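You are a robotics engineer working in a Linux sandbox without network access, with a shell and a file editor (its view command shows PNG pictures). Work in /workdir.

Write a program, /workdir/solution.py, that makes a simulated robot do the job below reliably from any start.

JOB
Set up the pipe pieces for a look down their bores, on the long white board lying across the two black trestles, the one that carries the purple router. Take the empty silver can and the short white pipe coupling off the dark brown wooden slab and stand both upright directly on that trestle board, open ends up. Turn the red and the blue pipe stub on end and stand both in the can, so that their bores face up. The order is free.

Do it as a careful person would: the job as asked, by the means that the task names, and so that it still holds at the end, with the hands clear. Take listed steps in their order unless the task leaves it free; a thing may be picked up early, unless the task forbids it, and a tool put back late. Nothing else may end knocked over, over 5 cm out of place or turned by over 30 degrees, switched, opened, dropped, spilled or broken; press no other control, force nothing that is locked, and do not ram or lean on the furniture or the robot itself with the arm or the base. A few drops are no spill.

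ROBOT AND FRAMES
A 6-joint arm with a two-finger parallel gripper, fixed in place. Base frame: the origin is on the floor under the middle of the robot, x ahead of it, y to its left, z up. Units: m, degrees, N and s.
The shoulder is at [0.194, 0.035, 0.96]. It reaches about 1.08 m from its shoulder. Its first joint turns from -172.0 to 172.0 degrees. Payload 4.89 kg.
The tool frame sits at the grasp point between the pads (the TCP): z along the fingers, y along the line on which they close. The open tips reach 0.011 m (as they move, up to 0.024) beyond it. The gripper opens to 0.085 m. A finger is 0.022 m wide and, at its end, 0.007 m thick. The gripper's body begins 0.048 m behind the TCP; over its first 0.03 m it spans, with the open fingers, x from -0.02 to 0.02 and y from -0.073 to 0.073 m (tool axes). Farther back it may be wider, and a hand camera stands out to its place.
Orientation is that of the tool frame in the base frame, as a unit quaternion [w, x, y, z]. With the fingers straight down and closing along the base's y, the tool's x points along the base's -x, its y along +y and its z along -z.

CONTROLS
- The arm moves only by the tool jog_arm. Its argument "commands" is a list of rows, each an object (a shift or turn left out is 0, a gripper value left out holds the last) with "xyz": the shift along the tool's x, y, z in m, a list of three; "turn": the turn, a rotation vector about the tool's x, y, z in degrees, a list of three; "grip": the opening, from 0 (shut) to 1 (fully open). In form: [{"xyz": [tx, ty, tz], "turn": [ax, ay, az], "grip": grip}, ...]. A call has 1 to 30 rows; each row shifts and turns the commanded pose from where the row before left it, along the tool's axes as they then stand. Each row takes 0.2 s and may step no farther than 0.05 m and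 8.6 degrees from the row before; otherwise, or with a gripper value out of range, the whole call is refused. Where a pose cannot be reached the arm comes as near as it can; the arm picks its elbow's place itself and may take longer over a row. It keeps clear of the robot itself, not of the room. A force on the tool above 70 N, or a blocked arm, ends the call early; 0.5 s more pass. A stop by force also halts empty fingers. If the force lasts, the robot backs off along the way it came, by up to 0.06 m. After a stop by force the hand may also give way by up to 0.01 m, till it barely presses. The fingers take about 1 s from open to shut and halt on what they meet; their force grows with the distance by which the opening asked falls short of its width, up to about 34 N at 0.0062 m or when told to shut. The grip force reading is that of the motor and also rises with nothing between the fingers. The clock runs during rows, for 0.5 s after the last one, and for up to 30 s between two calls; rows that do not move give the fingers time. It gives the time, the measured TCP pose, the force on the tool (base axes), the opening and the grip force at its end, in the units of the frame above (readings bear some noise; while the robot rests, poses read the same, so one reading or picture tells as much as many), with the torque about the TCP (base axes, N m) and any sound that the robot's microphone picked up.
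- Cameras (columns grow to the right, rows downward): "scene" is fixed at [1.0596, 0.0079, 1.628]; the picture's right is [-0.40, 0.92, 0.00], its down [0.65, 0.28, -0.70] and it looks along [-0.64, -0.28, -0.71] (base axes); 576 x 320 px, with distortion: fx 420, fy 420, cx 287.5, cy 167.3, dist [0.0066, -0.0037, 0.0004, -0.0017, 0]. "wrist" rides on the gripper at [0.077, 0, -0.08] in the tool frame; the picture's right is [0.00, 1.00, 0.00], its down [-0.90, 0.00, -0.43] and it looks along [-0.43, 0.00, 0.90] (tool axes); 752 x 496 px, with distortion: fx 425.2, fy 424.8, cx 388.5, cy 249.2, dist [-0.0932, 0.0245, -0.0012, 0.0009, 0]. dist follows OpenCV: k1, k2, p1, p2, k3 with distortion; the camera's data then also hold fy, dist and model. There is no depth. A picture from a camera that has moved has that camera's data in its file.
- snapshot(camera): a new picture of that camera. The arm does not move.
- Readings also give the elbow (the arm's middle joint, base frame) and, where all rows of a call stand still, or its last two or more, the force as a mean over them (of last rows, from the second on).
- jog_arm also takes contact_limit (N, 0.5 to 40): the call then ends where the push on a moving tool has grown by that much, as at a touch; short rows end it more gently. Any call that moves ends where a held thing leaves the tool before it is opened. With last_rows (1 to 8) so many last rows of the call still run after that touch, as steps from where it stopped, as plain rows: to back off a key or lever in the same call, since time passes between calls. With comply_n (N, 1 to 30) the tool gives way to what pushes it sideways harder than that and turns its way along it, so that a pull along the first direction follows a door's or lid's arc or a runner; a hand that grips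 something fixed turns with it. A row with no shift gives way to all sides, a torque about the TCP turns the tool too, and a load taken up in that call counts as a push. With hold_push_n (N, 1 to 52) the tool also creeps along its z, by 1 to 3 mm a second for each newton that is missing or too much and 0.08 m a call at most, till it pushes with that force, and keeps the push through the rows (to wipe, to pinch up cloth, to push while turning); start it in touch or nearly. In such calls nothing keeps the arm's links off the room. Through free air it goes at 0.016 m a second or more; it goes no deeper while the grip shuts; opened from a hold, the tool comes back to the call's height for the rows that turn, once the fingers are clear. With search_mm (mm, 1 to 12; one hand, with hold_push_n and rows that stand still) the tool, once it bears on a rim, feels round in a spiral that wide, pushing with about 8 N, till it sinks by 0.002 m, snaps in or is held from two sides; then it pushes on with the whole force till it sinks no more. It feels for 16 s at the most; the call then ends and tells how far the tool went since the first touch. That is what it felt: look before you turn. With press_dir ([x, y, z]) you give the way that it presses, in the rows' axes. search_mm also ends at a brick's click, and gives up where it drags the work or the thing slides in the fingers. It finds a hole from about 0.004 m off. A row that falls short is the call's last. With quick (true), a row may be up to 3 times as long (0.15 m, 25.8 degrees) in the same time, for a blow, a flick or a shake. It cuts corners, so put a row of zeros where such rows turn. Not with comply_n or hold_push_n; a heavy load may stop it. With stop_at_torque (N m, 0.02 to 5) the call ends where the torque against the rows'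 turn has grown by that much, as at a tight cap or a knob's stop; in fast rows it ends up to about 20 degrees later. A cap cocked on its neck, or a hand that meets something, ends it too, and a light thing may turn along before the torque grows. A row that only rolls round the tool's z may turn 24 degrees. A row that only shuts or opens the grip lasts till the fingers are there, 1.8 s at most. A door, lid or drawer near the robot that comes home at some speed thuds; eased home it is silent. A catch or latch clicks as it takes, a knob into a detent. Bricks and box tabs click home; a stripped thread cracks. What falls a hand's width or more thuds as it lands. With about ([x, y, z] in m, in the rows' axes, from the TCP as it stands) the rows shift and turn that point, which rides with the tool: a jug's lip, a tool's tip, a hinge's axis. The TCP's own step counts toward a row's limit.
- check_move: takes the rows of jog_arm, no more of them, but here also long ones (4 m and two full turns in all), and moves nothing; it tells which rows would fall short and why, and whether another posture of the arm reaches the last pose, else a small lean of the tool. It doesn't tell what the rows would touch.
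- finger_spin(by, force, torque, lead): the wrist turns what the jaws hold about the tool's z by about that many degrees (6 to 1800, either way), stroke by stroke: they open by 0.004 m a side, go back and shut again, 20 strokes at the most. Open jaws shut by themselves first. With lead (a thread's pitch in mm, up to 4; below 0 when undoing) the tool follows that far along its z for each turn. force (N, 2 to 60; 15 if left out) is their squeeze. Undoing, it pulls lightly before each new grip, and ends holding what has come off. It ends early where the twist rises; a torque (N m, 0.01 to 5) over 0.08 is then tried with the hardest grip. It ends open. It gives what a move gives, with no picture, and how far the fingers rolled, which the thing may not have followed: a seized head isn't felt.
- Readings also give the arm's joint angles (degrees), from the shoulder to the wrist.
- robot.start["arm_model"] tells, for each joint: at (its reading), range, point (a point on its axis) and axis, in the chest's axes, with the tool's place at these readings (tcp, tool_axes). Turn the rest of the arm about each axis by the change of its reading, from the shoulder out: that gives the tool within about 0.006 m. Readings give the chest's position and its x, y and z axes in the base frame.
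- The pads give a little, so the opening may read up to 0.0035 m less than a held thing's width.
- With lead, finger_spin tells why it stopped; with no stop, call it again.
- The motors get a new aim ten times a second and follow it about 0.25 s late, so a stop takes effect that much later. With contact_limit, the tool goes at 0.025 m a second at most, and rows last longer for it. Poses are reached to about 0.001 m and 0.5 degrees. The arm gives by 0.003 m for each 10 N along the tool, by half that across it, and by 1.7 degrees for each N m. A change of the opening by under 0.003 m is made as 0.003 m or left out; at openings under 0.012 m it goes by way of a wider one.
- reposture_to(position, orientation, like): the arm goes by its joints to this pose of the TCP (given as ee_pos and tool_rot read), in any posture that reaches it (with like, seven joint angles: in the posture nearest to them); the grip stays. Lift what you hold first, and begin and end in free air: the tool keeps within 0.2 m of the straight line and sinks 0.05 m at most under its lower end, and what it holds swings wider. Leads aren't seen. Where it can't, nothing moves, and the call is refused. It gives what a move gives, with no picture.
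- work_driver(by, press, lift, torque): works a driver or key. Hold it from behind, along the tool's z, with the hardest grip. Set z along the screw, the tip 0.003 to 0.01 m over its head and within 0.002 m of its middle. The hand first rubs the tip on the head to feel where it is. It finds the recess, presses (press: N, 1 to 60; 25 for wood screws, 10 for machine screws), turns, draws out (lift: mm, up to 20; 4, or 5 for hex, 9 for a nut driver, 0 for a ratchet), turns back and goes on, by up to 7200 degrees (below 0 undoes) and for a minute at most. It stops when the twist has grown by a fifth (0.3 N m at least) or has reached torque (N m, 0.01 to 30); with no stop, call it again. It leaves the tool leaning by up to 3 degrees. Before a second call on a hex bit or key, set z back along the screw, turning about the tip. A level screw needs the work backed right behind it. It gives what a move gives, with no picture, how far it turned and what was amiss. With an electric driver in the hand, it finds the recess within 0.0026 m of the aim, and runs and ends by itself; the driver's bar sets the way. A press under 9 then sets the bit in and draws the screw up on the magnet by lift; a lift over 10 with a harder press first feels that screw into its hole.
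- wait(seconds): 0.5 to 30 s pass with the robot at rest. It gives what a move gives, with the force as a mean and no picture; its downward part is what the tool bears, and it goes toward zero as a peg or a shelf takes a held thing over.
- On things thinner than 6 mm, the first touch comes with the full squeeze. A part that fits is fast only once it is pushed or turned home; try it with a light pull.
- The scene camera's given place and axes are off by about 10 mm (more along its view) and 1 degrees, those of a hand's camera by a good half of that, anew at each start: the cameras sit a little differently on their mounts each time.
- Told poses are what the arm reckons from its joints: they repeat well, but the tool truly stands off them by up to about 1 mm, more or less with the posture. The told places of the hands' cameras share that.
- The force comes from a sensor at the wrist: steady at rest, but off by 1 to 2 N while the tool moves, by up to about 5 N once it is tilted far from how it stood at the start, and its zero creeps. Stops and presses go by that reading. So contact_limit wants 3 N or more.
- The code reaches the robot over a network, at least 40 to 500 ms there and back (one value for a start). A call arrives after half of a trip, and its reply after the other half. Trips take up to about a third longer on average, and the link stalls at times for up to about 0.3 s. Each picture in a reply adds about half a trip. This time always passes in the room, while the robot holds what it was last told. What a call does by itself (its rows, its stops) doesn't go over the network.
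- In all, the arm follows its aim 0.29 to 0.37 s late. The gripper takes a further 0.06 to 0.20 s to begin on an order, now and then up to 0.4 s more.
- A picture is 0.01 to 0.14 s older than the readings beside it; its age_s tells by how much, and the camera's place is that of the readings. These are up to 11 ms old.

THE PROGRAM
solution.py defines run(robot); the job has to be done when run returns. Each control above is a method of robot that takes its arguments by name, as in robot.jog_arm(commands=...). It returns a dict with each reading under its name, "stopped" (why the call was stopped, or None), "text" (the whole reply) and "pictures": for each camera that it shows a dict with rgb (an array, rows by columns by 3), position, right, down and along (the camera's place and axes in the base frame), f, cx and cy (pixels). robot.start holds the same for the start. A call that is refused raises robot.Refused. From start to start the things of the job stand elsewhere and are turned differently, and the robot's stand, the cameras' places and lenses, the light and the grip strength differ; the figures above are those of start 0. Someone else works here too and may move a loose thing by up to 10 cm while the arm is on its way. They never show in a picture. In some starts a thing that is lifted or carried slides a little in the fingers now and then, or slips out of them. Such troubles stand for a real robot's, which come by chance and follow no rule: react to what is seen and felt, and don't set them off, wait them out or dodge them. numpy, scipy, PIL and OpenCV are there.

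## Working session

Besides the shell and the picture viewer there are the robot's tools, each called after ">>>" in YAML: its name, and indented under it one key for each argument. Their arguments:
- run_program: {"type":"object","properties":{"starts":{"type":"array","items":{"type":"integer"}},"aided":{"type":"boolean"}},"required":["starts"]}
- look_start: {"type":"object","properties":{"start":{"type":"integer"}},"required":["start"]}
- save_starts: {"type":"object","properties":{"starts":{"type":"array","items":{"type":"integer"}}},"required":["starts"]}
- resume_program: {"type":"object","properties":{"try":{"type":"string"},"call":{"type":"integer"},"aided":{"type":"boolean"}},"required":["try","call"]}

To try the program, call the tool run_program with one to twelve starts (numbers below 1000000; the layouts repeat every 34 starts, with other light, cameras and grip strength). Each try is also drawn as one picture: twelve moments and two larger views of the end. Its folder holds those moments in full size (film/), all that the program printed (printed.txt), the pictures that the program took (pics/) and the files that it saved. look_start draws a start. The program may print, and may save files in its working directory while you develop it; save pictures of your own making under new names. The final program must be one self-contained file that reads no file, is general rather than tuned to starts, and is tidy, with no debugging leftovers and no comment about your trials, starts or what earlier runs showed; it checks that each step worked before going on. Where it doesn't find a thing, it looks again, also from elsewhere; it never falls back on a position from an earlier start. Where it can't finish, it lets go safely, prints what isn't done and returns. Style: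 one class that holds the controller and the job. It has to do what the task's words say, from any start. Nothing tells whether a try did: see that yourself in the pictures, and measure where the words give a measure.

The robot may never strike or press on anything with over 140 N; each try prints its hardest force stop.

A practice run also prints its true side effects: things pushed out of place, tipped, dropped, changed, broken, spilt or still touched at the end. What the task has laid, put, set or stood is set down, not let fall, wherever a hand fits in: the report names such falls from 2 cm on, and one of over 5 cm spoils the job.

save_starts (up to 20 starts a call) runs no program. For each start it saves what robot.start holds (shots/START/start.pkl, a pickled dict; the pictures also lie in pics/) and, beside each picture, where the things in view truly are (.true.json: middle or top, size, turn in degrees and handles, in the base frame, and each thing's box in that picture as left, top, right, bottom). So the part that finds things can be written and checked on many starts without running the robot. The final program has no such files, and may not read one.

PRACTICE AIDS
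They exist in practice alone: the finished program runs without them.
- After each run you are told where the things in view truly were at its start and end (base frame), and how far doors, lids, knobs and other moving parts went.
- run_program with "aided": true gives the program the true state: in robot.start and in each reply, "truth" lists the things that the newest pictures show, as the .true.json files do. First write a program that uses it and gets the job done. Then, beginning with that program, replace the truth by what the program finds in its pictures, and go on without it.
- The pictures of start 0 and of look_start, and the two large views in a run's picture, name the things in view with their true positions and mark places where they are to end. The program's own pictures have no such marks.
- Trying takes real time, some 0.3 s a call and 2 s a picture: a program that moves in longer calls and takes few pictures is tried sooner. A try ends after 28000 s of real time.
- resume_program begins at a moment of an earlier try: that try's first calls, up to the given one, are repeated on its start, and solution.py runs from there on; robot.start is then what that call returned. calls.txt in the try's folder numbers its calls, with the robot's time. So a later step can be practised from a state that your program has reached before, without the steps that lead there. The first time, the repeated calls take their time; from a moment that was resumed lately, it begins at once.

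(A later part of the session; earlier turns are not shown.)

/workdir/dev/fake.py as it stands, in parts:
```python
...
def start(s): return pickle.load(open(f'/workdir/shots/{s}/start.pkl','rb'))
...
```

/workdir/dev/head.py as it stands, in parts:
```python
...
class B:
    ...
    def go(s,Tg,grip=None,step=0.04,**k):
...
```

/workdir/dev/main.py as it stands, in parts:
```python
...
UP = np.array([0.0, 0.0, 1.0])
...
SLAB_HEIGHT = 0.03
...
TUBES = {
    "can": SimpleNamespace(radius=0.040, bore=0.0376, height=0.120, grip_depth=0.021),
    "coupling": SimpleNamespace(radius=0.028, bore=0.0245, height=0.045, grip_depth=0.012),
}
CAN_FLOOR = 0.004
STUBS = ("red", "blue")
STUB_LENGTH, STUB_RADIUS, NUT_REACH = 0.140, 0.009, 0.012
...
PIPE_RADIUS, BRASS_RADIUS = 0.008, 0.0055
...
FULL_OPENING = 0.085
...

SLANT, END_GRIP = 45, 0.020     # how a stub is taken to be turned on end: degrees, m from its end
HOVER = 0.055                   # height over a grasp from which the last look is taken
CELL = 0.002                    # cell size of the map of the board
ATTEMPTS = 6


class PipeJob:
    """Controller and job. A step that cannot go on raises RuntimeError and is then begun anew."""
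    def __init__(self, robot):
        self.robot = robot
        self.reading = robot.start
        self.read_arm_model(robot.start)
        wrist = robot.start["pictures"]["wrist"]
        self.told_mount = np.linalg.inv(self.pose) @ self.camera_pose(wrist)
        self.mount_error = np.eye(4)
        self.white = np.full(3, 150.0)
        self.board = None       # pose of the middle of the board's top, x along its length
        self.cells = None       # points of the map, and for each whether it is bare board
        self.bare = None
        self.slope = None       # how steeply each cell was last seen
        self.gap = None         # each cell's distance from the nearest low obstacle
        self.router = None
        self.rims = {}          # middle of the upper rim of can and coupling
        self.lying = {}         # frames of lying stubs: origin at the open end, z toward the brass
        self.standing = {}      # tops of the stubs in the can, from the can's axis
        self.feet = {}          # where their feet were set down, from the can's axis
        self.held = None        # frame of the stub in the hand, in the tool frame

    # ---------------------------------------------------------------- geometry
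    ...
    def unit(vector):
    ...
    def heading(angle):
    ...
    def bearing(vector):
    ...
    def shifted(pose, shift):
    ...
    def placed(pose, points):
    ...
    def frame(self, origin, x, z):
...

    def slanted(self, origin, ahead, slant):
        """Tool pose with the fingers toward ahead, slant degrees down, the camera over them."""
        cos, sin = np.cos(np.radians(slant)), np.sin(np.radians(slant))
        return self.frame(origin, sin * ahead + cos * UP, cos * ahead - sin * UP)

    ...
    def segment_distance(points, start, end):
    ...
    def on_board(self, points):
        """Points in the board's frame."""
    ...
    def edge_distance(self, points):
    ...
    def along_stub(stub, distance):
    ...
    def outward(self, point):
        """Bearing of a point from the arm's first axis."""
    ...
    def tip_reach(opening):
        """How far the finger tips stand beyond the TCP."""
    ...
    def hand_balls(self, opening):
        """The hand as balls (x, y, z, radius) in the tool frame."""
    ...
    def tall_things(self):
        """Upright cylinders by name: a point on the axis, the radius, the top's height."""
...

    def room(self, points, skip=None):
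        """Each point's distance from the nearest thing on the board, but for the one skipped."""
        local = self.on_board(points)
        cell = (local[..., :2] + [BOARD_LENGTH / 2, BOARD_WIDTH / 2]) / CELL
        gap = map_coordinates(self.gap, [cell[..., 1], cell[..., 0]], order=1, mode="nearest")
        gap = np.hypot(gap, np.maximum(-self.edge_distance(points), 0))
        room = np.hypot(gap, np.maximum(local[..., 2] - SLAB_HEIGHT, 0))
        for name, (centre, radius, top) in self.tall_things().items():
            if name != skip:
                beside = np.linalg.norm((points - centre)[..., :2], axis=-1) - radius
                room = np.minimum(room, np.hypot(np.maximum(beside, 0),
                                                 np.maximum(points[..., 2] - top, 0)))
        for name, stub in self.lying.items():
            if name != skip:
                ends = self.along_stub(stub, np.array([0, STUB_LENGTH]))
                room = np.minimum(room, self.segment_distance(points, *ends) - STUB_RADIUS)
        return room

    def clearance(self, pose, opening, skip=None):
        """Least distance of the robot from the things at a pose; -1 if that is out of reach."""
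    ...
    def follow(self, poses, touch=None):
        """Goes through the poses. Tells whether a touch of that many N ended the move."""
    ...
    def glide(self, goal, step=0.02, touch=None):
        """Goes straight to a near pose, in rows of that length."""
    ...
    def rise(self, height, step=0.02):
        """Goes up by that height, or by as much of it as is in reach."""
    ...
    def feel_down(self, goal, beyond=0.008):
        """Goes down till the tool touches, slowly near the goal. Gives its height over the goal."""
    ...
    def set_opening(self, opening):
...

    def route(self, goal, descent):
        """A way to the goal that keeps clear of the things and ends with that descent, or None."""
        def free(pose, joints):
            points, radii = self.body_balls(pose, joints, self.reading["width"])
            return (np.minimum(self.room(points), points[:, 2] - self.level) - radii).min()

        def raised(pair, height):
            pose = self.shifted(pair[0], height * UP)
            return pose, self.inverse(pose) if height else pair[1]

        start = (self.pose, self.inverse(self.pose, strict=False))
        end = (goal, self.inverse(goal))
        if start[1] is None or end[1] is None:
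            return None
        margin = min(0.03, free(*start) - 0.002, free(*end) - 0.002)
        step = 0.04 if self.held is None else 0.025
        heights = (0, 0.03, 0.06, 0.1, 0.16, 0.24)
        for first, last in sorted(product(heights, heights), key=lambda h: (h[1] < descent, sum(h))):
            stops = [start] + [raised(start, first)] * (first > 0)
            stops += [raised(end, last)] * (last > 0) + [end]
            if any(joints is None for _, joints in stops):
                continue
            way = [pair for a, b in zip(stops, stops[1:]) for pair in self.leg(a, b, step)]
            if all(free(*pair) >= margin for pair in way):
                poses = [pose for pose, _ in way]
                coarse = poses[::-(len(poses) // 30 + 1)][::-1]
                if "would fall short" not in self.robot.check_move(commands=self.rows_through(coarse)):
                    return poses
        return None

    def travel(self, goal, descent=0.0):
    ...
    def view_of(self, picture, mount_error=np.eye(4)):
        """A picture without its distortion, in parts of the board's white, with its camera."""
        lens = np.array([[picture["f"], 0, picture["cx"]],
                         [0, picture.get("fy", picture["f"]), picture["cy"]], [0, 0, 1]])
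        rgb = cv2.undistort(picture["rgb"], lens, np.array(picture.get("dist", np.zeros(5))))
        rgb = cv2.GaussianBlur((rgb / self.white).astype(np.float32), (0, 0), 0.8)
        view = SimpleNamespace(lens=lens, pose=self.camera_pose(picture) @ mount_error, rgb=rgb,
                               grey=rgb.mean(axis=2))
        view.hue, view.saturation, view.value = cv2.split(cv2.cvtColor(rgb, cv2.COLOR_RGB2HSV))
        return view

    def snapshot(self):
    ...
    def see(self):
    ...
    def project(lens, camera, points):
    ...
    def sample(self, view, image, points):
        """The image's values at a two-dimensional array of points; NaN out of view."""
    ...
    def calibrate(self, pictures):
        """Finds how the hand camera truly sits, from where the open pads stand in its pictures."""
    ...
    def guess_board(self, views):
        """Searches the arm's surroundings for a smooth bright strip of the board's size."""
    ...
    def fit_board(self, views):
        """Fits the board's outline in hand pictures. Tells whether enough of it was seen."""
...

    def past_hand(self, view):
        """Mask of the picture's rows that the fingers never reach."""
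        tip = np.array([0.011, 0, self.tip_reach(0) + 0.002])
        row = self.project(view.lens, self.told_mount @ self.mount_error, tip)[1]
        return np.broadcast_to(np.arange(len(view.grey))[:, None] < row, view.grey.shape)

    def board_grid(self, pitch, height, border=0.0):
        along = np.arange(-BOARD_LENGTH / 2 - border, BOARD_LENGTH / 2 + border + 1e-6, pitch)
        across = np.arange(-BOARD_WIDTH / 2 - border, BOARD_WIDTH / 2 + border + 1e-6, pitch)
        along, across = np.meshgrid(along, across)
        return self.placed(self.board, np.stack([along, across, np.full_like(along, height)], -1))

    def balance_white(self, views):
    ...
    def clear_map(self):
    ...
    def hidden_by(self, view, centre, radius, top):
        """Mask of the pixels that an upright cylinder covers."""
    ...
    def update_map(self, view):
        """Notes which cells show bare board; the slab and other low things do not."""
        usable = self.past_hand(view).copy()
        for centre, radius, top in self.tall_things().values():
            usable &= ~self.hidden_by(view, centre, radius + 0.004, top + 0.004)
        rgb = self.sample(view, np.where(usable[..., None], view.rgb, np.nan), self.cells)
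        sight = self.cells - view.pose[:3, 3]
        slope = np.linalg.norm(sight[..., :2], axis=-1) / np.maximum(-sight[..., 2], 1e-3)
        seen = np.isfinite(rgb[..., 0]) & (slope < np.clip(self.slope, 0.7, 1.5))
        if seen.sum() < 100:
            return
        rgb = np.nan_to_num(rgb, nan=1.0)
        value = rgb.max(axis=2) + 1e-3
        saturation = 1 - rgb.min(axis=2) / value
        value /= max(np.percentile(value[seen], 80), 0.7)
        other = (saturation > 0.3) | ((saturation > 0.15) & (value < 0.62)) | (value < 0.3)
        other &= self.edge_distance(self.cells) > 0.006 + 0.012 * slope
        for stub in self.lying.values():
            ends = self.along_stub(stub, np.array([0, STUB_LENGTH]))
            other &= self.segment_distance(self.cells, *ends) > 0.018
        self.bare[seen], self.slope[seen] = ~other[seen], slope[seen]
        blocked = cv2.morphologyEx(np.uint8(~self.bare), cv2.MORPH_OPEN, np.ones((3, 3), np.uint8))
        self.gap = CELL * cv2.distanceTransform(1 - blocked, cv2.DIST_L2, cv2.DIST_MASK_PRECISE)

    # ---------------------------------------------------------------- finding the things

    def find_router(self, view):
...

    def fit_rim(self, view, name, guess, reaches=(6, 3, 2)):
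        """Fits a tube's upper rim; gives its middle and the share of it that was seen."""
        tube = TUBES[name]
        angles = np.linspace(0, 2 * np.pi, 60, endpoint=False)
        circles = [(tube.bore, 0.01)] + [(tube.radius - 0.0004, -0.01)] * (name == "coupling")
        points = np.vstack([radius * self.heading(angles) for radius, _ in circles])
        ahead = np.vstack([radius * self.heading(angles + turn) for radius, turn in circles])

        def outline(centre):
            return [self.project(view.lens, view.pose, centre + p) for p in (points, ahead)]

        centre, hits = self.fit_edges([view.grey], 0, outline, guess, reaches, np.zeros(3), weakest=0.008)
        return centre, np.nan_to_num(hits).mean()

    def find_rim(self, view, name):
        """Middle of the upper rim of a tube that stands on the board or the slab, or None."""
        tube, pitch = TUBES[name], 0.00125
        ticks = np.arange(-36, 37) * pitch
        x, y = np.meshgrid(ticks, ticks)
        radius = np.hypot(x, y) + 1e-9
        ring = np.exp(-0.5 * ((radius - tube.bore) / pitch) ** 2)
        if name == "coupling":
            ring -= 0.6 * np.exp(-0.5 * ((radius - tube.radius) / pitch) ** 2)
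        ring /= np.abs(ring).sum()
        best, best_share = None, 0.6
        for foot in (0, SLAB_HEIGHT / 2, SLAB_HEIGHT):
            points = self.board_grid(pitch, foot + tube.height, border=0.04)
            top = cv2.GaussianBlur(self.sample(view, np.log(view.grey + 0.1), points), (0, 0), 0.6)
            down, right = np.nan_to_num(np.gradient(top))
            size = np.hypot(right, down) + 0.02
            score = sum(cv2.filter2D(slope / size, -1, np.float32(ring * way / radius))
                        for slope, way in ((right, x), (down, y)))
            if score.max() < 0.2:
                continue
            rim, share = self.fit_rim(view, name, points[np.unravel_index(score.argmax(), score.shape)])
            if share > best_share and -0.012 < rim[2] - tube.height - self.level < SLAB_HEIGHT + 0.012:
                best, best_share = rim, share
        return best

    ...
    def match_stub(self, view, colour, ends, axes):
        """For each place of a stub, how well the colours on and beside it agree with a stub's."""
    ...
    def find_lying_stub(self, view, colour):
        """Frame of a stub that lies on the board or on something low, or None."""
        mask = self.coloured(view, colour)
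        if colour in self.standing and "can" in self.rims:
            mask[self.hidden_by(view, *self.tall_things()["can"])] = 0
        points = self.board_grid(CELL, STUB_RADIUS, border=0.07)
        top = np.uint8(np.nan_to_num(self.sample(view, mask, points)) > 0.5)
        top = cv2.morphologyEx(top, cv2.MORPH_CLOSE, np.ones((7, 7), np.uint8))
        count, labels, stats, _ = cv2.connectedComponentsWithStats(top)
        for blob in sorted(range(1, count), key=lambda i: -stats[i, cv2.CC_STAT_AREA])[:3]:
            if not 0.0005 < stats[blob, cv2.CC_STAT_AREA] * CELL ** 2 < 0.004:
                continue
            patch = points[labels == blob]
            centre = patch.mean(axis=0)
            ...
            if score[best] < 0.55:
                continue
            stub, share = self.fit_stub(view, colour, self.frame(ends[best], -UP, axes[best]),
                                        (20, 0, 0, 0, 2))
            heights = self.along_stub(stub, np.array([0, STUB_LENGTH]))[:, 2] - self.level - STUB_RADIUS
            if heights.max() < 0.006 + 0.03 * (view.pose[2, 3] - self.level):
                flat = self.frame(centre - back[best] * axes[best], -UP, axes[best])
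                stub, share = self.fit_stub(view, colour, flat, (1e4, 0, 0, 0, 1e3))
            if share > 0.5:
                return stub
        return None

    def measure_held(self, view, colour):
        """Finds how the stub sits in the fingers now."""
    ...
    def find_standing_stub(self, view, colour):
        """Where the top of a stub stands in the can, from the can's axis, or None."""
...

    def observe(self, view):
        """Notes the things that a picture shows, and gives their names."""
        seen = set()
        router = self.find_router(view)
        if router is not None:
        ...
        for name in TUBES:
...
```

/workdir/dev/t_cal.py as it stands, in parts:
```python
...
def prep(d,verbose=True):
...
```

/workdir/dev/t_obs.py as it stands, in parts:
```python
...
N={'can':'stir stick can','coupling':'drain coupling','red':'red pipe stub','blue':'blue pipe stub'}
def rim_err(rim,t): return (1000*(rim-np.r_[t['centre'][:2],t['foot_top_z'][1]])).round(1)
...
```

View /workdir/dev/v.png

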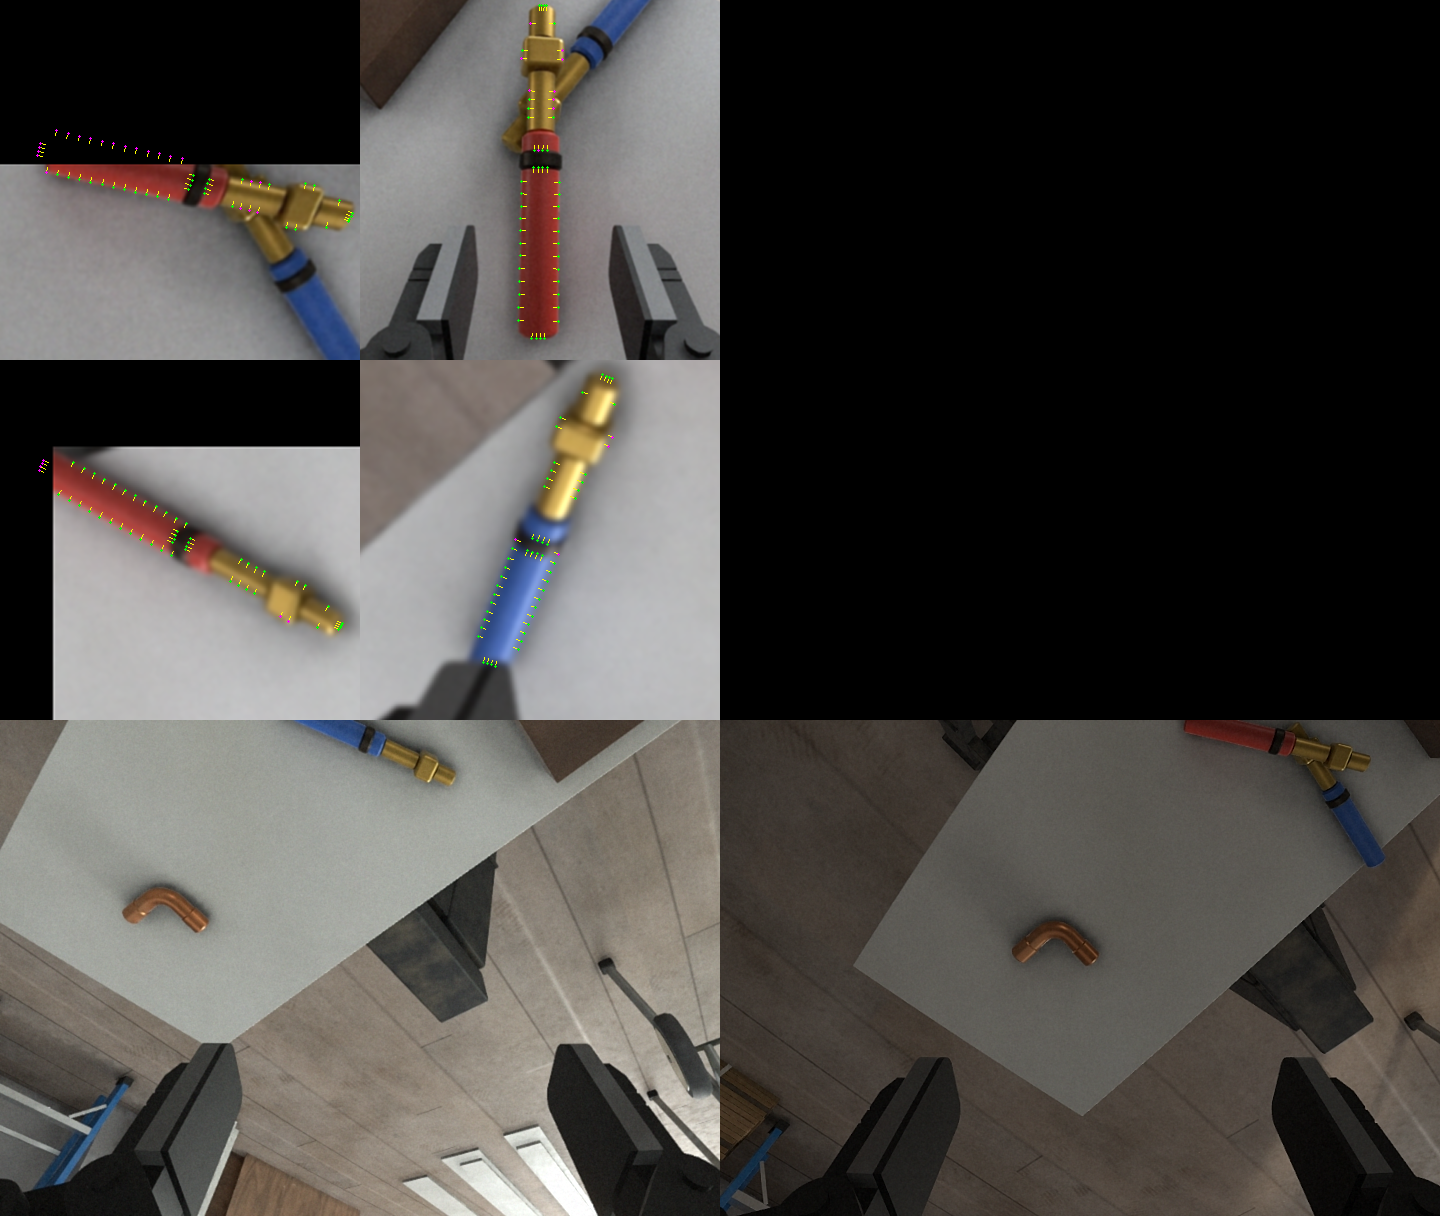

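```bash
cd /workdir/dev; python - <<'E'
s=open('main.py').read()
def rep(a,b,n=1):
    global s
    assert s.count(a)>=1,a
    s=s.replace(a,b)
rep('''SLANT, END_GRIP = 45, 0.020     # how a stub is taken to be turned on end: degrees, m from its end
HOVER = 0.055                   # height over a grasp from which the last look is taken
CELL = 0.002                    # cell size of the map of the board
ATTEMPTS = 6
''','''# A grip on a stub: the finger tips' distance from its open end, their slant in degrees, and the
# way that they point along it. END_GRIP is the one in which a stub can be stood in the can.
END_GRIP = (0.025, 45, 1)
OTHER_GRIPS = tuple(product((0.048, 0.033, 0.119, 0.018), (90, 75, 60, 45), (1, -1)))
STUB_OPENINGS, RELEASE_OPENING = (0.038, 0.028), 0.024

SURVEY_HEIGHT, LOOK_HEIGHT = 0.48, 0.32     # of the hand camera over what it looks at
LOOK_TURNS = (0.0, 0.7, -0.7)               # sides to look from, in radians
HOVER = 0.055                               # height over a grasp from which the last look is taken
CELL = 0.002                                # cell size of the map of the board
ATTEMPTS = 6
''')
rep('''        self.held = None        # frame of the stub in the hand, in the tool frame
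''','''        self.places = {}        # where each thing was last seen or let go
        self.holding = None     # name of the thing in the hand
        self.taken_at = None    # tool pose in which it was taken
        self.held = None        # frame of the stub in the hand, in the tool frame
        self.touches = 0        # how often the hand has gone down for a thing
''')
rep('''    def slanted(self, origin, ahead, slant):''','''    def slanted(self, origin, ahead, slant, up=UP):''')
rep('''sin * ahead + cos * UP, cos * ahead - sin * UP)''','''sin * ahead + cos * up, cos * ahead - sin * up)''')
rep('''        room = np.hypot(gap, np.maximum(local[..., 2] - SLAB_HEIGHT, 0))
        for name, (centre, radius, top) in self.tall_things().items():
            if name != skip:
                beside = np.linalg.norm((points - centre)[..., :2], axis=-1) - radius
                room = np.minimum(room, np.hypot(np.maximum(beside, 0),
                                                 np.maximum(points[..., 2] - top, 0)))
''','''        room = np.hypot(gap, np.maximum(local[..., 2] - SLAB_HEIGHT, 0))
        room = np.minimum(room, self.room_from_tall(points, skip))
''')
rep('''    def room(self, points, skip=None):''','''    def room_from_tall(self, points, skip):
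        room = np.full(points.shape[:-1], np.inf)
        for name, (centre, radius, top) in self.tall_things().items():
            if name != skip:
                beside = np.linalg.norm((points - centre)[..., :2], axis=-1) - radius
                room = np.minimum(room, np.hypot(np.maximum(beside, 0),
                                                 np.maximum(points[..., 2] - top, 0)))
        return room

    def room(self, points, skip=None):''')
rep('''        margin = min(0.03, free(*start) - 0.002, free(*end) - 0.002)
''','''        ends = [(pose[:3, 3], free(pose, joints) - 0.003) for pose, joints in (start, end)]

        def is_clear(pose, joints):
            margins = [room + 0.2 * np.linalg.norm(pose[:3, 3] - point) for point, room in ends]
            return free(pose, joints) >= min(0.03, *margins)

''')
rep('''all(free(*pair) >= margin for pair in way)''','''all(is_clear(*pair) for pair in way)''')
rep('''    def route(self, goal, descent):''','''    def route(self, goal, descent=0.0):''')
rep('''                               grey=rgb.mean(axis=2))''','''                               grey=rgb.mean(axis=2), opening=self.reading["width"])''')
a=s.index('    def past_hand'); b=s.index('    def board_grid')
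s=s[:a]+'''    def past_hand(self, view):
        """Mask of the pixels that look over the finger tips or between them."""
        pad, tip = view.opening / 2 - 0.003, self.tip_reach(view.opening) + 0.003
        corners = np.array([[0.013, -pad, tip], [0.013, pad, tip], [-0.011, -pad, tip], [-0.011, pad, tip]])
        columns, rows = self.project(view.lens, self.told_mount @ self.mount_error, corners).T
        row, column = np.indices(view.grey.shape)
        return (row < rows.min()) | ((column > columns[::2].max()) & (column < columns[1::2].min()))

'''+s[b:]
rep('''        usable = self.past_hand(view).copy()''','''        usable = self.past_hand(view)''')
rep('''        for stub in self.lying.values():
            ends = self.along_stub(stub, np.array([0, STUB_LENGTH]))
            other &= self.segment_distance(self.cells, *ends) > 0.018
        self.bare[seen], self.slope[seen] = ~other[seen], slope[seen]
''','''        self.bare[seen], self.slope[seen] = ~other[seen], slope[seen]
        for stub in self.lying.values():
            ends = self.along_stub(stub, np.array([0, STUB_LENGTH]))
            self.bare |= self.segment_distance(self.cells, *ends) < 0.018
''')
rep('''            if share > 0.5:
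                return stub
''','''            spine = self.along_stub(stub, np.linspace(-0.008, STUB_LENGTH + 0.008, 12))
            if share > 0.5 and (self.sample(view, np.float32(self.past_hand(view)), spine[None]) > 0).all():
                return stub
''')
rep('''        if colour in self.standing and "can" in self.rims:
            mask[self.hidden_by(view, *self.tall_things()["can"])] = 0
''','''        if "can" in self.rims:
            mask[self.hidden_by(view, *self.tall_things()["can"])] = 0
''')
a=s.index('    def observe')
s=s[:a]+'''    def note_things(self, view):
        """Notes the things that a picture shows, and gives their names."""
        seen = set()
        router = self.find_router(view)
        if router is not None:
            self.router = router
        for name in TUBES:
            rim = self.find_rim(view, name)
            if rim is not None:
                self.rims[name] = self.places[name] = rim
                seen.add(name)
        for colour in STUBS:
            stub = self.find_lying_stub(view, colour) if colour != self.holding else None
            if stub is not None:
                self.lying[colour] = stub
                self.places[colour] = self.along_stub(stub, STUB_LENGTH / 2)
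                self.standing.pop(colour, None)
                seen.add(colour)
        if "can" in seen and self.unit(view.pose[:3, 3] - self.rims["can"])[2] > 0.85:
            for colour in set(STUBS) - set(self.lying) - {self.holding}:
                self.standing.pop(colour, None)
                top = self.find_standing_stub(view, colour)
                if top is not None:
                    self.standing[colour], self.places[colour] = top, self.rims["can"]
                    seen.add(colour)
        return seen

    def observe(self):
        """Takes a picture and notes all that it shows; gives it and the names of the things seen."""
        view = self.see()
        seen = self.note_things(view)
        if self.holding is None:
            self.update_map(view)
        return view, seen

    # ---------------------------------------------------------------- looking around

    def aim(self, point, height, turn):
        """Points the hand camera at a point from that high. Tells whether the arm got there."""
        for slant, share in product((90, 105, 120, 135), (1.0, 0.88)):
            pose = self.slanted(point, -self.heading(self.outward(point) + turn), slant)
            sight = pose[:3, :3] @ [-0.28, 0, 0.96]
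            pose[:3, 3] += share * height * sight / sight[2] - pose[:3, :3] @ self.told_mount[:3, 3]
            way = self.route(pose) if self.clearance(pose, FULL_OPENING) > 0.04 else None
            if way is not None:
                self.follow(way)
                return True
        return False

    def stations(self):
        """Points to look at to see all of the board, from the nearer end on."""
        points = self.placed(self.board, np.outer((-0.57, -0.19, 0.19, 0.57), (1, 0, 0)))
        distances = np.linalg.norm(points - self.pose[:3, 3], axis=1)
        return points if distances[0] < distances[-1] else points[::-1]

    def survey(self):
        """Finds the board with the router, tunes the hand camera and maps what is on the board."""
        self.set_opening(FULL_OPENING)
        pictures = list(self.robot.start["pictures"].values())
        self.guess_board([self.view_of(picture) for picture in pictures])
        for turn in LOOK_TURNS * 2:
            self.clear_map()
            guess = self.board[:3, 3]
            new = [self.snapshot() for point in self.stations() if self.aim(point, SURVEY_HEIGHT, turn)]
            pictures += new
            if new and self.map_board(new, guess):
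                return
            self.board = None
            self.guess_board([self.view_of(picture) for picture in pictures[-8:]])
        raise RuntimeError("the board with the router is not found")

    def map_board(self, pictures, guess):
        """Tells whether the pictures, taken for that guess of the board's middle, were enough."""
        self.balance_white([self.view_of(picture) for picture in pictures])
        if not self.calibrate(pictures):
            return False
        views = [self.view_of(picture, self.mount_error) for picture in pictures]
        self.guess_board(views)
        if np.linalg.norm(self.board[:3, 3] - guess) > 0.15 or not self.fit_board(views):
            return False
        self.clear_map()
        for view in views:
            self.note_things(view)
        for view in views:
            self.update_map(view)
        return self.router is not None

    def find(self, name, turn=0.0):
        """Looks for a thing where it last was, then from other sides, then all along the board."""
        def seen_at(point, height, side):
            return self.aim(point, height, side) and name in self.observe()[1]

        def seen_closely(sides):
            return name in self.places and any(
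                seen_at(self.places[name], LOOK_HEIGHT, side) for side in sides)

        sides = sorted(LOOK_TURNS, key=lambda side: abs(side - turn))
        if seen_closely(sides):
            return
        self.lying.pop(name, None)
        for point in self.stations():
            if seen_at(point, SURVEY_HEIGHT, turn) and seen_closely(sides):
                return
        raise RuntimeError("it is not found")

    # ---------------------------------------------------------------- taking and letting go

    def has_hold(self):
        width = self.reading["width"]
        if self.holding in TUBES:
            return -0.007 < width - 2 * TUBES[self.holding].radius < 0.004
        return self.holding is not None and 0.011 < width < 0.027

    def check_hold(self):
        if not self.has_hold():
            raise RuntimeError("it is not between the fingers")

    def take(self, name, opening):
        """Shuts the fingers on a thing."""
        self.set_opening(opening)
        self.holding, self.taken_at = name, self.pose
        self.rims.pop(name, None)
        self.lying.pop(name, None)
        self.check_hold()

    def release(self, opening):
        self.set_opening(opening)
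        self.holding = self.held = None

    def let_go(self):
        """After a trouble: sets down what is still held, and takes the open hand up and clear."""
        self.reading = self.robot.wait(seconds=1.0)
        name = self.holding
        if self.has_hold():
            try:
                if name in TUBES:
                    self.carry_tube(name, self.taken_at)
                else:
                    self.lay_down(name)
            except (RuntimeError, self.robot.Refused):
                self.reading = self.robot.wait(seconds=1.0)
                if self.has_hold():
                    self.glide(self.shifted(self.pose, (self.level - self.pose[2, 3]) * UP), 0.004, touch=4)
        if self.holding is not None:
            self.places[name] = np.r_[self.pose[:2, 3], self.level + SLAB_HEIGHT]
            self.release(FULL_OPENING if name in TUBES else RELEASE_OPENING)
        height = self.level + TUBES["can"].height + 0.1 - self.pose[2, 3]
        if height > 0:
            self.rise(height)

    # ---------------------------------------------------------------- can and coupling

    def tube_grasp(self, name, turn):
        depth = 0.008 if name == "can" and self.standing else TUBES[name].grip_depth
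        return self.slanted(self.rims[name] - depth * UP, -self.heading(turn), 90)

    def can_is_handy(self, rim):
        """Tells whether the hand has room to stand a stub in a can at that place."""
        pose = self.stub_grasp(self.stub_in_can(rim, 0, 0, 0, 0), END_GRIP)
        return min(self.clearance(p, RELEASE_OPENING, "can") for p in (pose, self.before_can(pose))) > 0.02

    def carry_poses(self, name, grasp, goal):
        """Tool poses just over the slab's height, from over a grasp to over the goal."""
        height = goal[2, 3] + SLAB_HEIGHT + 0.01
        return [self.shifted(goal, np.r_[point - goal[:2, 3], height - goal[2, 3]])
                for point in np.linspace(grasp[:2, 3], goal[:2, 3], 10)]

    def tube_goal(self, name, grasp):
        """Tool pose that stands a tube on a free part of the board, out of the stubs' way."""
        tube, rim = TUBES[name], self.rims[name]
        spots = self.board_grid(0.01, 0).reshape(-1, 3)
        room = np.minimum(self.room(spots, name), self.edge_distance(spots)) - tube.radius
        score = np.minimum(room, 0.05) - 0.1 * np.linalg.norm((spots - rim)[:, :2], axis=1)
        score += 0.3 * self.edge_distance(spots) * (name == "can")
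        for stub in self.lying.values():
            ends = self.along_stub(stub, np.array([-0.08, STUB_LENGTH]))
            score += 0.3 * np.minimum(self.segment_distance(spots, *ends), 0.18)
        for index in [i for i in np.argsort(-score) if room[i] > 0.015][:300]:
            goal = self.shifted(grasp, spots[index] + tube.height * UP - rim)
            way = self.carry_poses(name, grasp, goal)
            feet = np.array([pose[:3, 3] for pose in way]) + rim - grasp[:3, 3] - tube.height * UP
            beside = self.room_from_tall(feet, name) - tube.radius
            if (beside.min() > min(0.02, beside[0] - 0.001)
                    and (name != "can" or self.can_is_handy(spots[index] + tube.height * UP))
                    and all(self.clearance(pose, FULL_OPENING, name) > 0.008 for pose in way[2:] + [goal])):
                return goal
        raise RuntimeError("there is no free place for it on the board")

    def carry_tube(self, name, goal):
        """Carries the held tube low to the goal, sets it down there and lets go."""
        way = self.carry_poses(name, self.pose, goal)
        self.glide(way[0], 0.005)
        self.check_hold()
        self.glide(way[-1], 0.015)
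        self.check_hold()
        self.feel_down(goal)
        self.release(FULL_OPENING)
        self.rims[name] = self.places[name] = self.pose[:3, 3] + TUBES[name].grip_depth * UP
        self.rise(HOVER + 0.02, 0.01)

    def move_tube(self, name):
        def merit(turn):
            grasp = self.tube_grasp(name, self.outward(self.rims[name]) + turn)
            room = min(self.clearance(self.shifted(grasp, height * UP), FULL_OPENING, name)
                       for height in (0, HOVER))
            return min(room, 0.025) - 0.003 * abs(turn)

        self.set_opening(FULL_OPENING)
        for _ in range(3):
            turn = self.outward(self.rims[name]) + max(np.radians(np.arange(-135, 136, 15)), key=merit)
            planned = self.tube_grasp(name, turn)
            self.travel(self.shifted(planned, (HOVER + 0.005) * UP), descent=0.03)
            if name not in self.observe()[1]:
                raise RuntimeError("it is no longer where it was")
            grasp = self.tube_grasp(name, turn)
            if np.linalg.norm(grasp[:3, 3] - planned[:3, 3]) < 0.006:
                break
        if self.clearance(grasp, FULL_OPENING, name) < 0:
            raise RuntimeError("the hand has no room beside it")
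        goal = self.tube_goal(name, grasp)
        self.touches += 1
        self.glide(self.shifted(grasp, (HOVER - 0.01) * UP), 0.005)
        if self.glide(grasp, 0.004, touch=4):
            raise RuntimeError("a finger met something on the way down")
        self.take(name, 2 * TUBES[name].radius - 0.012)
        self.carry_tube(name, goal)

    # ---------------------------------------------------------------- the stubs

    def stub_grasp(self, stub, grip):
        distance, slant, way = grip
        depth = STUB_RADIUS - 0.0015 - 0.011 * np.cos(np.radians(slant))
        tips = self.along_stub(stub, distance) + depth * stub[:3, 0]
        pose = self.slanted(tips, way * stub[:3, 2], slant, up=-stub[:3, 0])
        return self.shifted(pose, -self.tip_reach(2 * PIPE_RADIUS) * pose[:3, 2])

    def grasp_room(self, grasp, opening, skip=None):
        return min(self.clearance(self.shifted(grasp, height * UP), opening, skip)
                   for height in (0, HOVER + 0.01))

    def choose_grip(self, colour):
        """Grip and opening for a lying stub: the end grip if the hand can get there."""
        def room(choice):
            return self.grasp_room(self.stub_grasp(self.lying[colour], choice[0]), choice[1], colour)

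        for grips, least in (([END_GRIP], 0.004), (OTHER_GRIPS, 0.0)):
            best = max(product(grips, STUB_OPENINGS), key=lambda choice: min(room(choice), 0.008))
            if room(best) > least:
                return best
        raise RuntimeError("the hand cannot get at it")

    def take_stub(self, colour):
        """Takes a stub up and brings it over the middle of the board. Gives the grip used."""
        for _ in range(3):
            grip, opening = self.choose_grip(colour)
            planned = self.stub_grasp(self.lying[colour], grip)
            self.set_opening(opening)
            self.travel(self.shifted(planned, HOVER * UP), descent=0.06)
            view, seen = self.observe()
            stub = self.lying[colour]
            if colour not in seen and self.match_stub(view, colour, stub[None, :3, 3], stub[None, :3, 2]) < 0.3:
                raise RuntimeError("it is no longer where it was")
            grasp = self.stub_grasp(stub, grip)
            if np.abs(grasp - planned)[:3].dot((0.05, 0.05, 0.05, 1)).max() < 0.01:
                break
        if self.grasp_room(grasp, opening, colour) < -0.001:
            raise RuntimeError("the hand has no room beside it")
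        self.touches += 1
        self.glide(self.shifted(grasp, 0.035 * UP), 0.008)
        height = self.feel_down(grasp)
        if height > 0.004:
            raise RuntimeError("a finger met something on the way down")
        self.glide(self.shifted(grasp, max(height + 0.002, -0.001) * UP))
        self.held = np.linalg.inv(self.pose) @ stub
        self.take(colour, 0.0)
        self.rise(HOVER + 0.01, 0.01)
        self.check_hold()
        aside = self.on_board(self.along_stub(stub, 0.6 * STUB_LENGTH))[1]
        inward = self.shifted(self.pose, -aside * self.board[:3, 1])
        if abs(aside) > 0.04 and self.clearance(inward, 2 * PIPE_RADIUS) > 0.02:
            self.follow(self.route(inward) or [])
        return grip

    def lay_down(self, colour):
        """Lays the held stub on a free place where the end grip can get at it."""
        now = self.pose @ self.held
        middles = self.board_grid(0.03, STUB_RADIUS, border=-0.09).reshape(-1, 1, 3)
        axes = self.heading(np.radians(np.arange(0, 360, 15)))
        spines = middles[:, :, None] + np.linspace(-0.1, 0.08, 10)[:, None] * axes[:, None]
        room = np.minimum(self.room(spines), self.edge_distance(spines)).min(axis=-1)
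        way = np.linalg.norm(middles - self.along_stub(now, STUB_LENGTH / 2), axis=-1)
        score = np.minimum(room, 0.055) - 0.05 * way + 0.003 * axes @ now[:3, 2]
        for index in [i for i in np.argsort(-score, axis=None) if room.flat[i] > 0.025]:
            middle, axis = middles[index // len(axes), 0], axes[index % len(axes)]
            stub, *turned = (self.frame(middle - STUB_LENGTH / 2 * line, -UP, line) for line in
                             self.heading(self.bearing(axis) + np.array([0, 0.25, -0.25])))
            pose = stub @ np.linalg.inv(self.held)
            grasps = [pose] + [self.stub_grasp(frame, END_GRIP) for frame in turned]
            if all(self.grasp_room(grasp, STUB_OPENINGS[0]) > 0.012 for grasp in grasps):
                break
        else:
            raise RuntimeError("there is no free place for it on the board")
        self.travel(self.shifted(pose, HOVER * UP))
        self.check_hold()
        self.feel_down(pose, beyond=0.015)
        self.release(STUB_OPENINGS[1])
        self.lying[colour], self.places[colour] = stub, middle
        self.rise(HOVER + 0.02, 0.015)

    def stub_in_can(self, rim, turn, ahead, aside, lean):
        """Frame of a stub on the can's floor, for a hand that comes from the robot's side."""
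        way = self.heading(self.outward(rim) + turn)
        foot = rim + (CAN_FLOOR - TUBES["can"].height) * UP + ahead * way + aside * np.cross(UP, way)
        axis = np.cos(lean) * UP + np.sin(lean) * way
        return self.frame(foot + STUB_LENGTH * axis, way, -axis)

    def over_can(self, pose):
        """From a tool pose that stands a stub in the can, the one that holds it clear over it."""
        return self.shifted(pose, (TUBES["can"].height + 0.012 + 0.025 * bool(self.standing)) * UP)

    def before_can(self, pose):
        """Likewise, the pose from which the hand camera sees both the stub and the can."""
        return self.shifted(self.over_can(pose), -0.06 * self.heading(self.bearing(pose[:3, 2])))

    def room_in_can(self, points):
        """Each point's distance from the can's wall and from the stubs that stand in it."""
        can, offsets = TUBES["can"], points - self.rims["can"]
        radius = np.linalg.norm(offsets[..., :2], axis=-1)
        beside = np.maximum(np.maximum(can.bore - radius, radius - can.radius), 0)
        room = np.hypot(beside, np.maximum(offsets[..., 2], 0))
        for colour, top in self.standing.items():
            foot = self.feet.get(colour, -0.7 * top) + (CAN_FLOOR - can.height) * UP
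            top = top + (CAN_FLOOR - can.height + STUB_LENGTH - PIPE_RADIUS) * UP
            room = np.minimum(room, self.segment_distance(offsets, foot, top) - NUT_REACH)
        return room

    def choose_place_in_can(self, refused):
        """Turn, offsets and lean for the held stub: with room all the way down, and far ahead."""
        spine = self.along_stub(self.held, np.array([0.02, 0.045, 0.07, 0.095, 0.119, 0.135]))
        radii = (PIPE_RADIUS, PIPE_RADIUS, STUB_RADIUS, BRASS_RADIUS, NUT_REACH, BRASS_RADIUS)
        balls = np.vstack([self.hand_balls(RELEASE_OPENING), np.c_[spine, radii]])
        heights = np.arange(0, 0.13, 0.015)[:, None, None] * UP

        def tool(place):
            return self.stub_in_can(self.rims["can"], *place) @ np.linalg.inv(self.held)

        def merit(place):
            turn, ahead, aside, lean = place
            room = (self.room_in_can(self.placed(tool(place), balls[:, :3]) + heights) - balls[:, 3]).min()
            again = sum(abs(turn - other[0]) < 0.5 for other in refused)
            if self.standing:
                return min(room, 0.007) - 0.001 * abs(turn) - 0.01 * lean - 0.004 * again
            return min(room, 0.005) - 0.002 * abs(turn) + 0.2 * (ahead - abs(aside)) - 0.004 * again

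        places = product(np.arange(-4, 5) * 0.35, np.arange(-0.016, 0.0201, 0.004),
                         (0, 0.007, -0.007, 0.014, -0.014), (0.035, 0.085))
        for place in sorted(places, key=merit, reverse=True)[:150]:
            poses = tool(place), self.before_can(tool(place))
            if min(self.clearance(pose, RELEASE_OPENING, "can") for pose in poses) > 0.01:
                return place
        raise RuntimeError("the hand has no room at the can")

    def line_up(self, colour, refused):
        """Brings the held stub over its place in the can; gives that place and the tool's pose there."""
        def tool():
            return self.stub_in_can(self.rims["can"], *place) @ np.linalg.inv(self.held)

        for _ in range(3):
            place, before = self.choose_place_in_can(refused), self.rims["can"]
            self.travel(self.before_can(tool()))
            self.check_hold()
            view = self.see()
            self.measure_held(view, colour)
            rim = self.find_rim(view, "can", height=before[2])
            if rim is None:
                self.find("can")
            elif np.linalg.norm(rim - before) > 0.004:
                self.rims["can"] = self.places["can"] = rim
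            else:
                break
        else:
            raise RuntimeError("the can does not stay in view")
        for _ in range(3):
            place = self.choose_place_in_can(refused)
            self.travel(self.over_can(tool()))
            foot = self.along_stub(self.held, STUB_LENGTH)
            self.measure_held(self.see(), colour)
            if np.linalg.norm(self.along_stub(self.held, STUB_LENGTH) - foot) < 0.004:
                break
        return place, tool()

    def stand_in_can(self, colour):
        """Turns the held stub on end, lowers it to the can's floor and lets go."""
        self.measure_held(self.see(), colour)
        refused = []
        for _ in range(4):
            place, goal = self.line_up(colour, refused)
            self.glide(self.over_can(goal), 0.005)
            try:
                if self.feel_down(goal) < 0.01:
                    break
            finally:
                self.check_hold()
            refused.append(place)
            self.glide(self.over_can(goal), 0.008)
        else:
            raise RuntimeError("it does not go down to the can's floor")
        foot = self.along_stub(self.pose @ self.held, STUB_LENGTH)
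        self.feet[colour], self.places[colour] = (foot - self.rims["can"]) * [1, 1, 0], self.rims["can"]
        self.release(RELEASE_OPENING)
        self.glide(self.shifted(self.pose, 0.02 * UP - 0.03 * self.pose[:3, 2]), 0.005)
        self.rise(0.05)

    def move_stub(self, colour):
        if self.take_stub(colour) == END_GRIP:
            self.stand_in_can(colour)
        else:
            self.lay_down(colour)

    # ---------------------------------------------------------------- the job

    def in_place(self, name, turn):
        """Looks whether a thing stands where it is to stand."""
        self.find(name, turn)
        if name in STUBS:
            return name in self.standing
        rim, tube = self.rims[name], TUBES[name]
        foot = rim - tube.height * UP
        return (abs(foot[2] - self.level) < 0.008
                and min(self.edge_distance(foot), self.room(foot[None], name)[0]) > tube.radius
                and (name != "can" or bool(self.standing) or self.can_is_handy(rim)))

    def settle(self, name, first_side):
        """Works on a thing till a look shows it in its place. Tells whether that came about."""
        side = first_side
        for attempts_left in range(ATTEMPTS, -1, -1):
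            try:
                if self.in_place(name, LOOK_TURNS[side % len(LOOK_TURNS)]):
                    return True
                if attempts_left:
                    (self.move_tube if name in TUBES else self.move_stub)(name)
            except (RuntimeError, self.robot.Refused) as trouble:
                print(f"{name}: {trouble}")
                self.let_go()
                side += 1
        return False

    def run(self):
        """Goes over all things until a round finds nothing left to do to them."""
        missing = {*TUBES, *STUBS}
        try:
            self.survey()
            for round_number in range(3):
                touches = self.touches
                for name in (*TUBES, *STUBS):
                    missing.add(name)
                    if (name in TUBES or "can" not in missing) and self.settle(name, round_number):
                        missing.remove(name)
                if self.touches == touches:
                    break
        except (RuntimeError, self.robot.Refused) as trouble:
            print(f"Stopped: {trouble}")
        for name in sorted(missing):
            print(f"Not done: the {name} does not stand on the board." if name in TUBES
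                  else f"Not done: the {name} stub does not stand in the can.")
        if not missing:
            print("Done: can and coupling stand on the board, and both stubs stand in the can.")


def run(robot):
    PipeJob(robot).run()
'''
rep('''    def fit_rim(self, view, name, guess, reaches=(6, 3, 2)):''','''    def fit_rim(self, view, name, guess, stiffness):''')
rep('''outline, guess, reaches, np.zeros(3), weakest=0.008)''','''outline, guess, (6, 3, 2),
                                      np.array([0, 0, stiffness]), weakest=0.008)''')
rep('''    def find_rim(self, view, name):
        """Middle of the upper rim of a tube that stands on the board or the slab, or None."""''','''    def find_rim(self, view, name, height=None):
        """Middle of the upper rim of a tube on the board or the slab, or at that height; or None."""''')
rep('''        for foot in (0, SLAB_HEIGHT / 2, SLAB_HEIGHT):
            points = self.board_grid(pitch, foot + tube.height, border=0.04)''','''        heights = tube.height + np.linspace(0, SLAB_HEIGHT, 3) if height is None else [height - self.level]
        for above in heights:
            points = self.board_grid(pitch, above, border=0.04)''')
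rep('''            rim, share = self.fit_rim(view, name, points[np.unravel_index(score.argmax(), score.shape)])''','''            guess = points[np.unravel_index(score.argmax(), score.shape)]
            rim, share = self.fit_rim(view, name, guess, 0 if height is None else 1e4)''')
open('main.py','w').write(s)
E
cat > t_held.py <<'E'
from t_obs import *
for d in RUNS[int(sys.argv[1])::2]:
    if d.endswith('16'): continue
    L,j=prep(d,False); j.clear_map(); print(d)
    for i,e in enumerate(L):
        if e['pic']['rgb'].shape[1]!=752: continue
        c=e['tag'].split()[0]
        if c not in('red','blue'): continue
        j.reading=e['r']; v=j.view_of(e['pic'],j.mount_error); t=e['truth'][N[c]]; k=e['tag'].split('stub ')[1]; tc=e['truth'][N['can']]
        if k=='near': S=j.find_lying_stub(v,c) if j.find_lying_stub(v,c) is not None else S
        if k=='gripped': j.held=np.linalg.inv(j.pose)@S
        if k in('lifted','over can'):
            try:
                h=j.held; j.measure_held(v,c); H=j.pose@j.held
                out=(1000*(H[:3,3]+0.07*H[:3,2]-t['centre'])).round(1),'foot moved',(1000*(j.along_stub(j.held,.14)-j.along_stub(h,.14))).round(1)
            except RuntimeError as x: out=(x,)
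            r=j.find_rim(v,'can',tc['foot_top_z'][1]) if k=='over can' else None
            print(i,c,k,*out,None if r is None else rim_err(r,tc))
        if k=='check':
            j.rims['can']=j.find_rim(v,'can')
            if j.rims['can'] is None: print(i,'no can'); del j.rims['can']; continue
            print(i,c,k,[(cc,None if (x:=j.find_standing_stub(v,cc)) is None else (1000*x[:2]).round(0).tolist(),(1000*(np.array(e['truth'][N[cc]]['centre'])-tc['centre'])[:2]).round().tolist()) for cc in('red','blue')]); del j.rims['can']
E
export OMP_NUM_THREADS=1 OPENBLAS_NUM_THREADS=1; python t_held.py 0 > b0.txt 2>&1 & python t_held.py 1 > b1.txt 2>&1; wait; cat b0.txt b1.txt
```

```text
runs/005_start0
28 red lifted [ 0.9 -1.2 -1.1] foot moved [ 0.8 -0.2 -0.7] None
29 red over can [1.  0.7 0.1] foot moved [-0.5 -0.4 -0.6] None
34 red check [('red', [30.0, 5.0], [22.0, 2.0]), ('blue', None, [144.0, -532.0])]
39 blue lifted [ 1.4 -0.3 -0.7] foot moved [ 1.4 -0.6 -1.7] None
40 blue over can [ 1.8  0.4 -0.5] foot moved [-1.  -1.   0.3] None
45 blue check [('red', [30.0, 5.0], [22.0, 2.0]), ('blue', [24.0, -18.0], [10.0, -11.0])]
/workdir/runs/006_start12
28 red lifted [-0.1 -0.3 -0.9] foot moved [ 0.8 -0.2 -0.7] None
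29 red over can [ 1.2 -1.2  0.3] foot moved [-0.5  1.5  0.1] None
34 red check [('red', [7.0, -27.0], [5.0, -21.0]), ('blue', None, [366.0, 605.0])]
39 blue lifted [-0.1 -0.4 -1.1] foot moved [ 0.5  0.9 -0.5] None
40 blue over can [ 0.8 -1.4  0. ] foot moved [-0.   0.1 -0.3] None
45 blue check [('red', [7.0, -27.0], [5.0, -21.0]), ('blue', [-5.0, 10.0], [-4.0, 9.0])]
/workdir/runs/006_start20
28 red lifted [ 0.2 -1.1 -1.1] foot moved [ 1.8  0.5 -2.1] None
29 red over can [ 1.  -0.3  0.4] foot moved [-0.8  0.4  0.2] None
34 red check [('red', [29.0, -2.0], [22.0, 1.0]), ('blue', None, [-21.0, -418.0])]
39 blue lifted [ 0.4 -0.9 -0.2] foot moved [ 1.  -0.  -2.2] None
40 blue over can [ 1.1 -0.5 -0.3] foot moved [-0.3  2.  -0.1] None
45 blue check [('red', [28.0, -2.0], [22.0, 1.0]), ('blue', [-7.0, 0.0], [-6.0, 1.0])]
/workdir/runs/006_start29
28 red lifted [-1.1 -0.5 -2.1] foot moved [ 0.8  0.3 -0.2] None
29 red over can [ 1.7 -0.6 -0.7] foot moved [-1.1 -1.3  0.4] None
34 red check [('red', [16.0, -2.0], [15.0, -3.0]), ('blue', None, [124.0, -433.0])]
39 blue lifted [ 2.8 -3.5 -6. ] foot moved [-4.3 -0.8  9.1] None
44 blue lifted [ 0.   0.1 -2.1] foot moved [ 0.6 -1.1 -0.3] None
45 blue over can [ 1.2 -0.4  0. ] foot moved [-2.9  1.7  2.8] None
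50 blue check [('red', [21.0, -2.0], [21.0, -3.0]), ('blue', None, [104.0, -23.0])]
/workdir/runs/006_start9
28 red lifted the red stub is not seen in the hand None
33 red lifted [-1.5  0.1  1.9] foot moved [ 5.5 -1.8 -9.5] None
34 red over can [-1.7 -0.6  0.1] foot moved [-2.   1.   2.7] None
39 red check [('red', [30.0, 2.0], [20.0, 2.0]), ('blue', None, [109.0, -384.0])]
44 blue lifted the blue stub is not seen in the hand None
49 blue lifted [-0.2  0.8 -2.5] foot moved [ 0.1 -1.  -0.4] None
50 blue over can [ 2.  -0.1 -0.5] foot moved [-1.1  0.8  1.3] None
55 blue check [('red', [-16.0, 2.0], [-4.0, 2.0]), ('blue', [-32.0, -0.0], [-22.0, -1.0])]
/workdir/runs/006_start1
28 red lifted [ 0.1 -0.1 -0.9] foot moved [-0.3 -0.1 -1.3] None
33 red lifted [ 0.2 -0.5 -2.1] foot moved [ 1.  -0.5 -0.4] None
34 red over can [ 1.6 -0.5 -0.2] foot moved [-4.5 -0.3  4.7] None
39 red check [('red', [20.0, 1.0], [20.0, 1.0]), ('blue', None, [-51.0, -579.0])]
44 blue lifted [-0.6 -0.6 -1.6] foot moved [ 1.   0.1 -0.5] None
45 blue over can [ 1.9 -0.3 -0.7] foot moved [-5.7 -0.7  5.5] None
50 blue check [('red', [20.0, 1.0], [20.0, 1.0]), ('blue', [0.0, -0.0], [0.0, 0.0])]
/workdir/runs/006_start13
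28 red lifted [-0.6 -0.4 -1.5] foot moved [ 2.3  0.2 -2.3] None
29 red over can [1.  1.5 0.3] foot moved [-1.   0.  -0.2] None
34 red check [('red', [24.0, 18.0], [18.0, 14.0]), ('blue', None, [166.0, -651.0])]
39 blue lifted [-0.2 -0.4 -1.3] foot moved [ 1.3 -0.4 -1.2] None
40 blue over can [ 1.5  1.9 -0.3] foot moved [-0.4  1.1 -0.1] None
45 blue check [('red', [24.0, 17.0], [18.0, 14.0]), ('blue', [-3.0, -5.0], [-4.0, -5.0])]
/workdir/runs/006_start17
28 red lifted [0.8 1.3 0.2] foot moved [ 2.  -0.1 -4.4] None
29 red over can [ 1.7  0.7 -0.4] foot moved [-0.3  1.  -0.1] None
34 red check [('red', [30.0, 2.0], [23.0, 1.0]), ('blue', None, [-61.0, -571.0])]
39 blue lifted [ 1.2  0.8 -1.3] foot moved [-1.1 -0.4 -4.5] None
44 blue lifted [1.9 1.7 0. ] foot moved [ 2.4  0.6 -4. ] None
45 blue over can [ 2.1  1.  -0.3] foot moved [-3.   0.8  2.2] None
50 blue check [('red', [30.0, 2.0], [23.0, 1.0]), ('blue', [-6.0, -1.0], [-7.0, -1.0])]
/workdir/runs/006_start23
28 red lifted [ 0.2 -0.6 -1.6] foot moved [ 0.7  0.6 -0.7] None
29 red over can [ 1.7  0.9 -0.3] foot moved [ 0.1  0.1 -0. ] None
34 red check [('red', [28.0, 6.0], [22.0, 2.0]), ('blue', None, [63.0, -572.0])]
39 blue lifted [ 1.9  1.5 -1.2] foot moved [ 1.3 -0.2 -1.4] None
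40 blue over can [ 1.9  0.7 -0.7] foot moved [-0.5  1.5 -0.1] None
45 blue check [('red', [28.0, 5.0], [22.0, 2.0]), ('blue', [-8.0, -2.0], [-8.0, -2.0])]
/workdir/runs/006_start8
28 red lifted [ 0.7 -0.4 -1.3] foot moved [ 1.  -0.3 -0.9] None
29 red over can [ 0.9  0.5 -0.4] foot moved [-0.1 -0.9  0.1] None
34 red check [('red', [30.0, 7.0], [22.0, 4.0]), ('blue', None, [10.0, -442.0])]
39 blue lifted [ 0.1  0.1 -1.4] foot moved [-0.2 -0.5 -3.7] None
44 blue lifted [ 1.1  1.  -1.9] foot moved [ 1.2 -1.  -0.6] None
45 blue over can [ 1.4  0.6 -0.2] foot moved [ 0.2 -0.3 -0.7] None
50 blue check [('red', [30.0, 7.0], [22.0, 4.0]), ('blue', [-8.0, -2.0], [-8.0, -2.0])]
```

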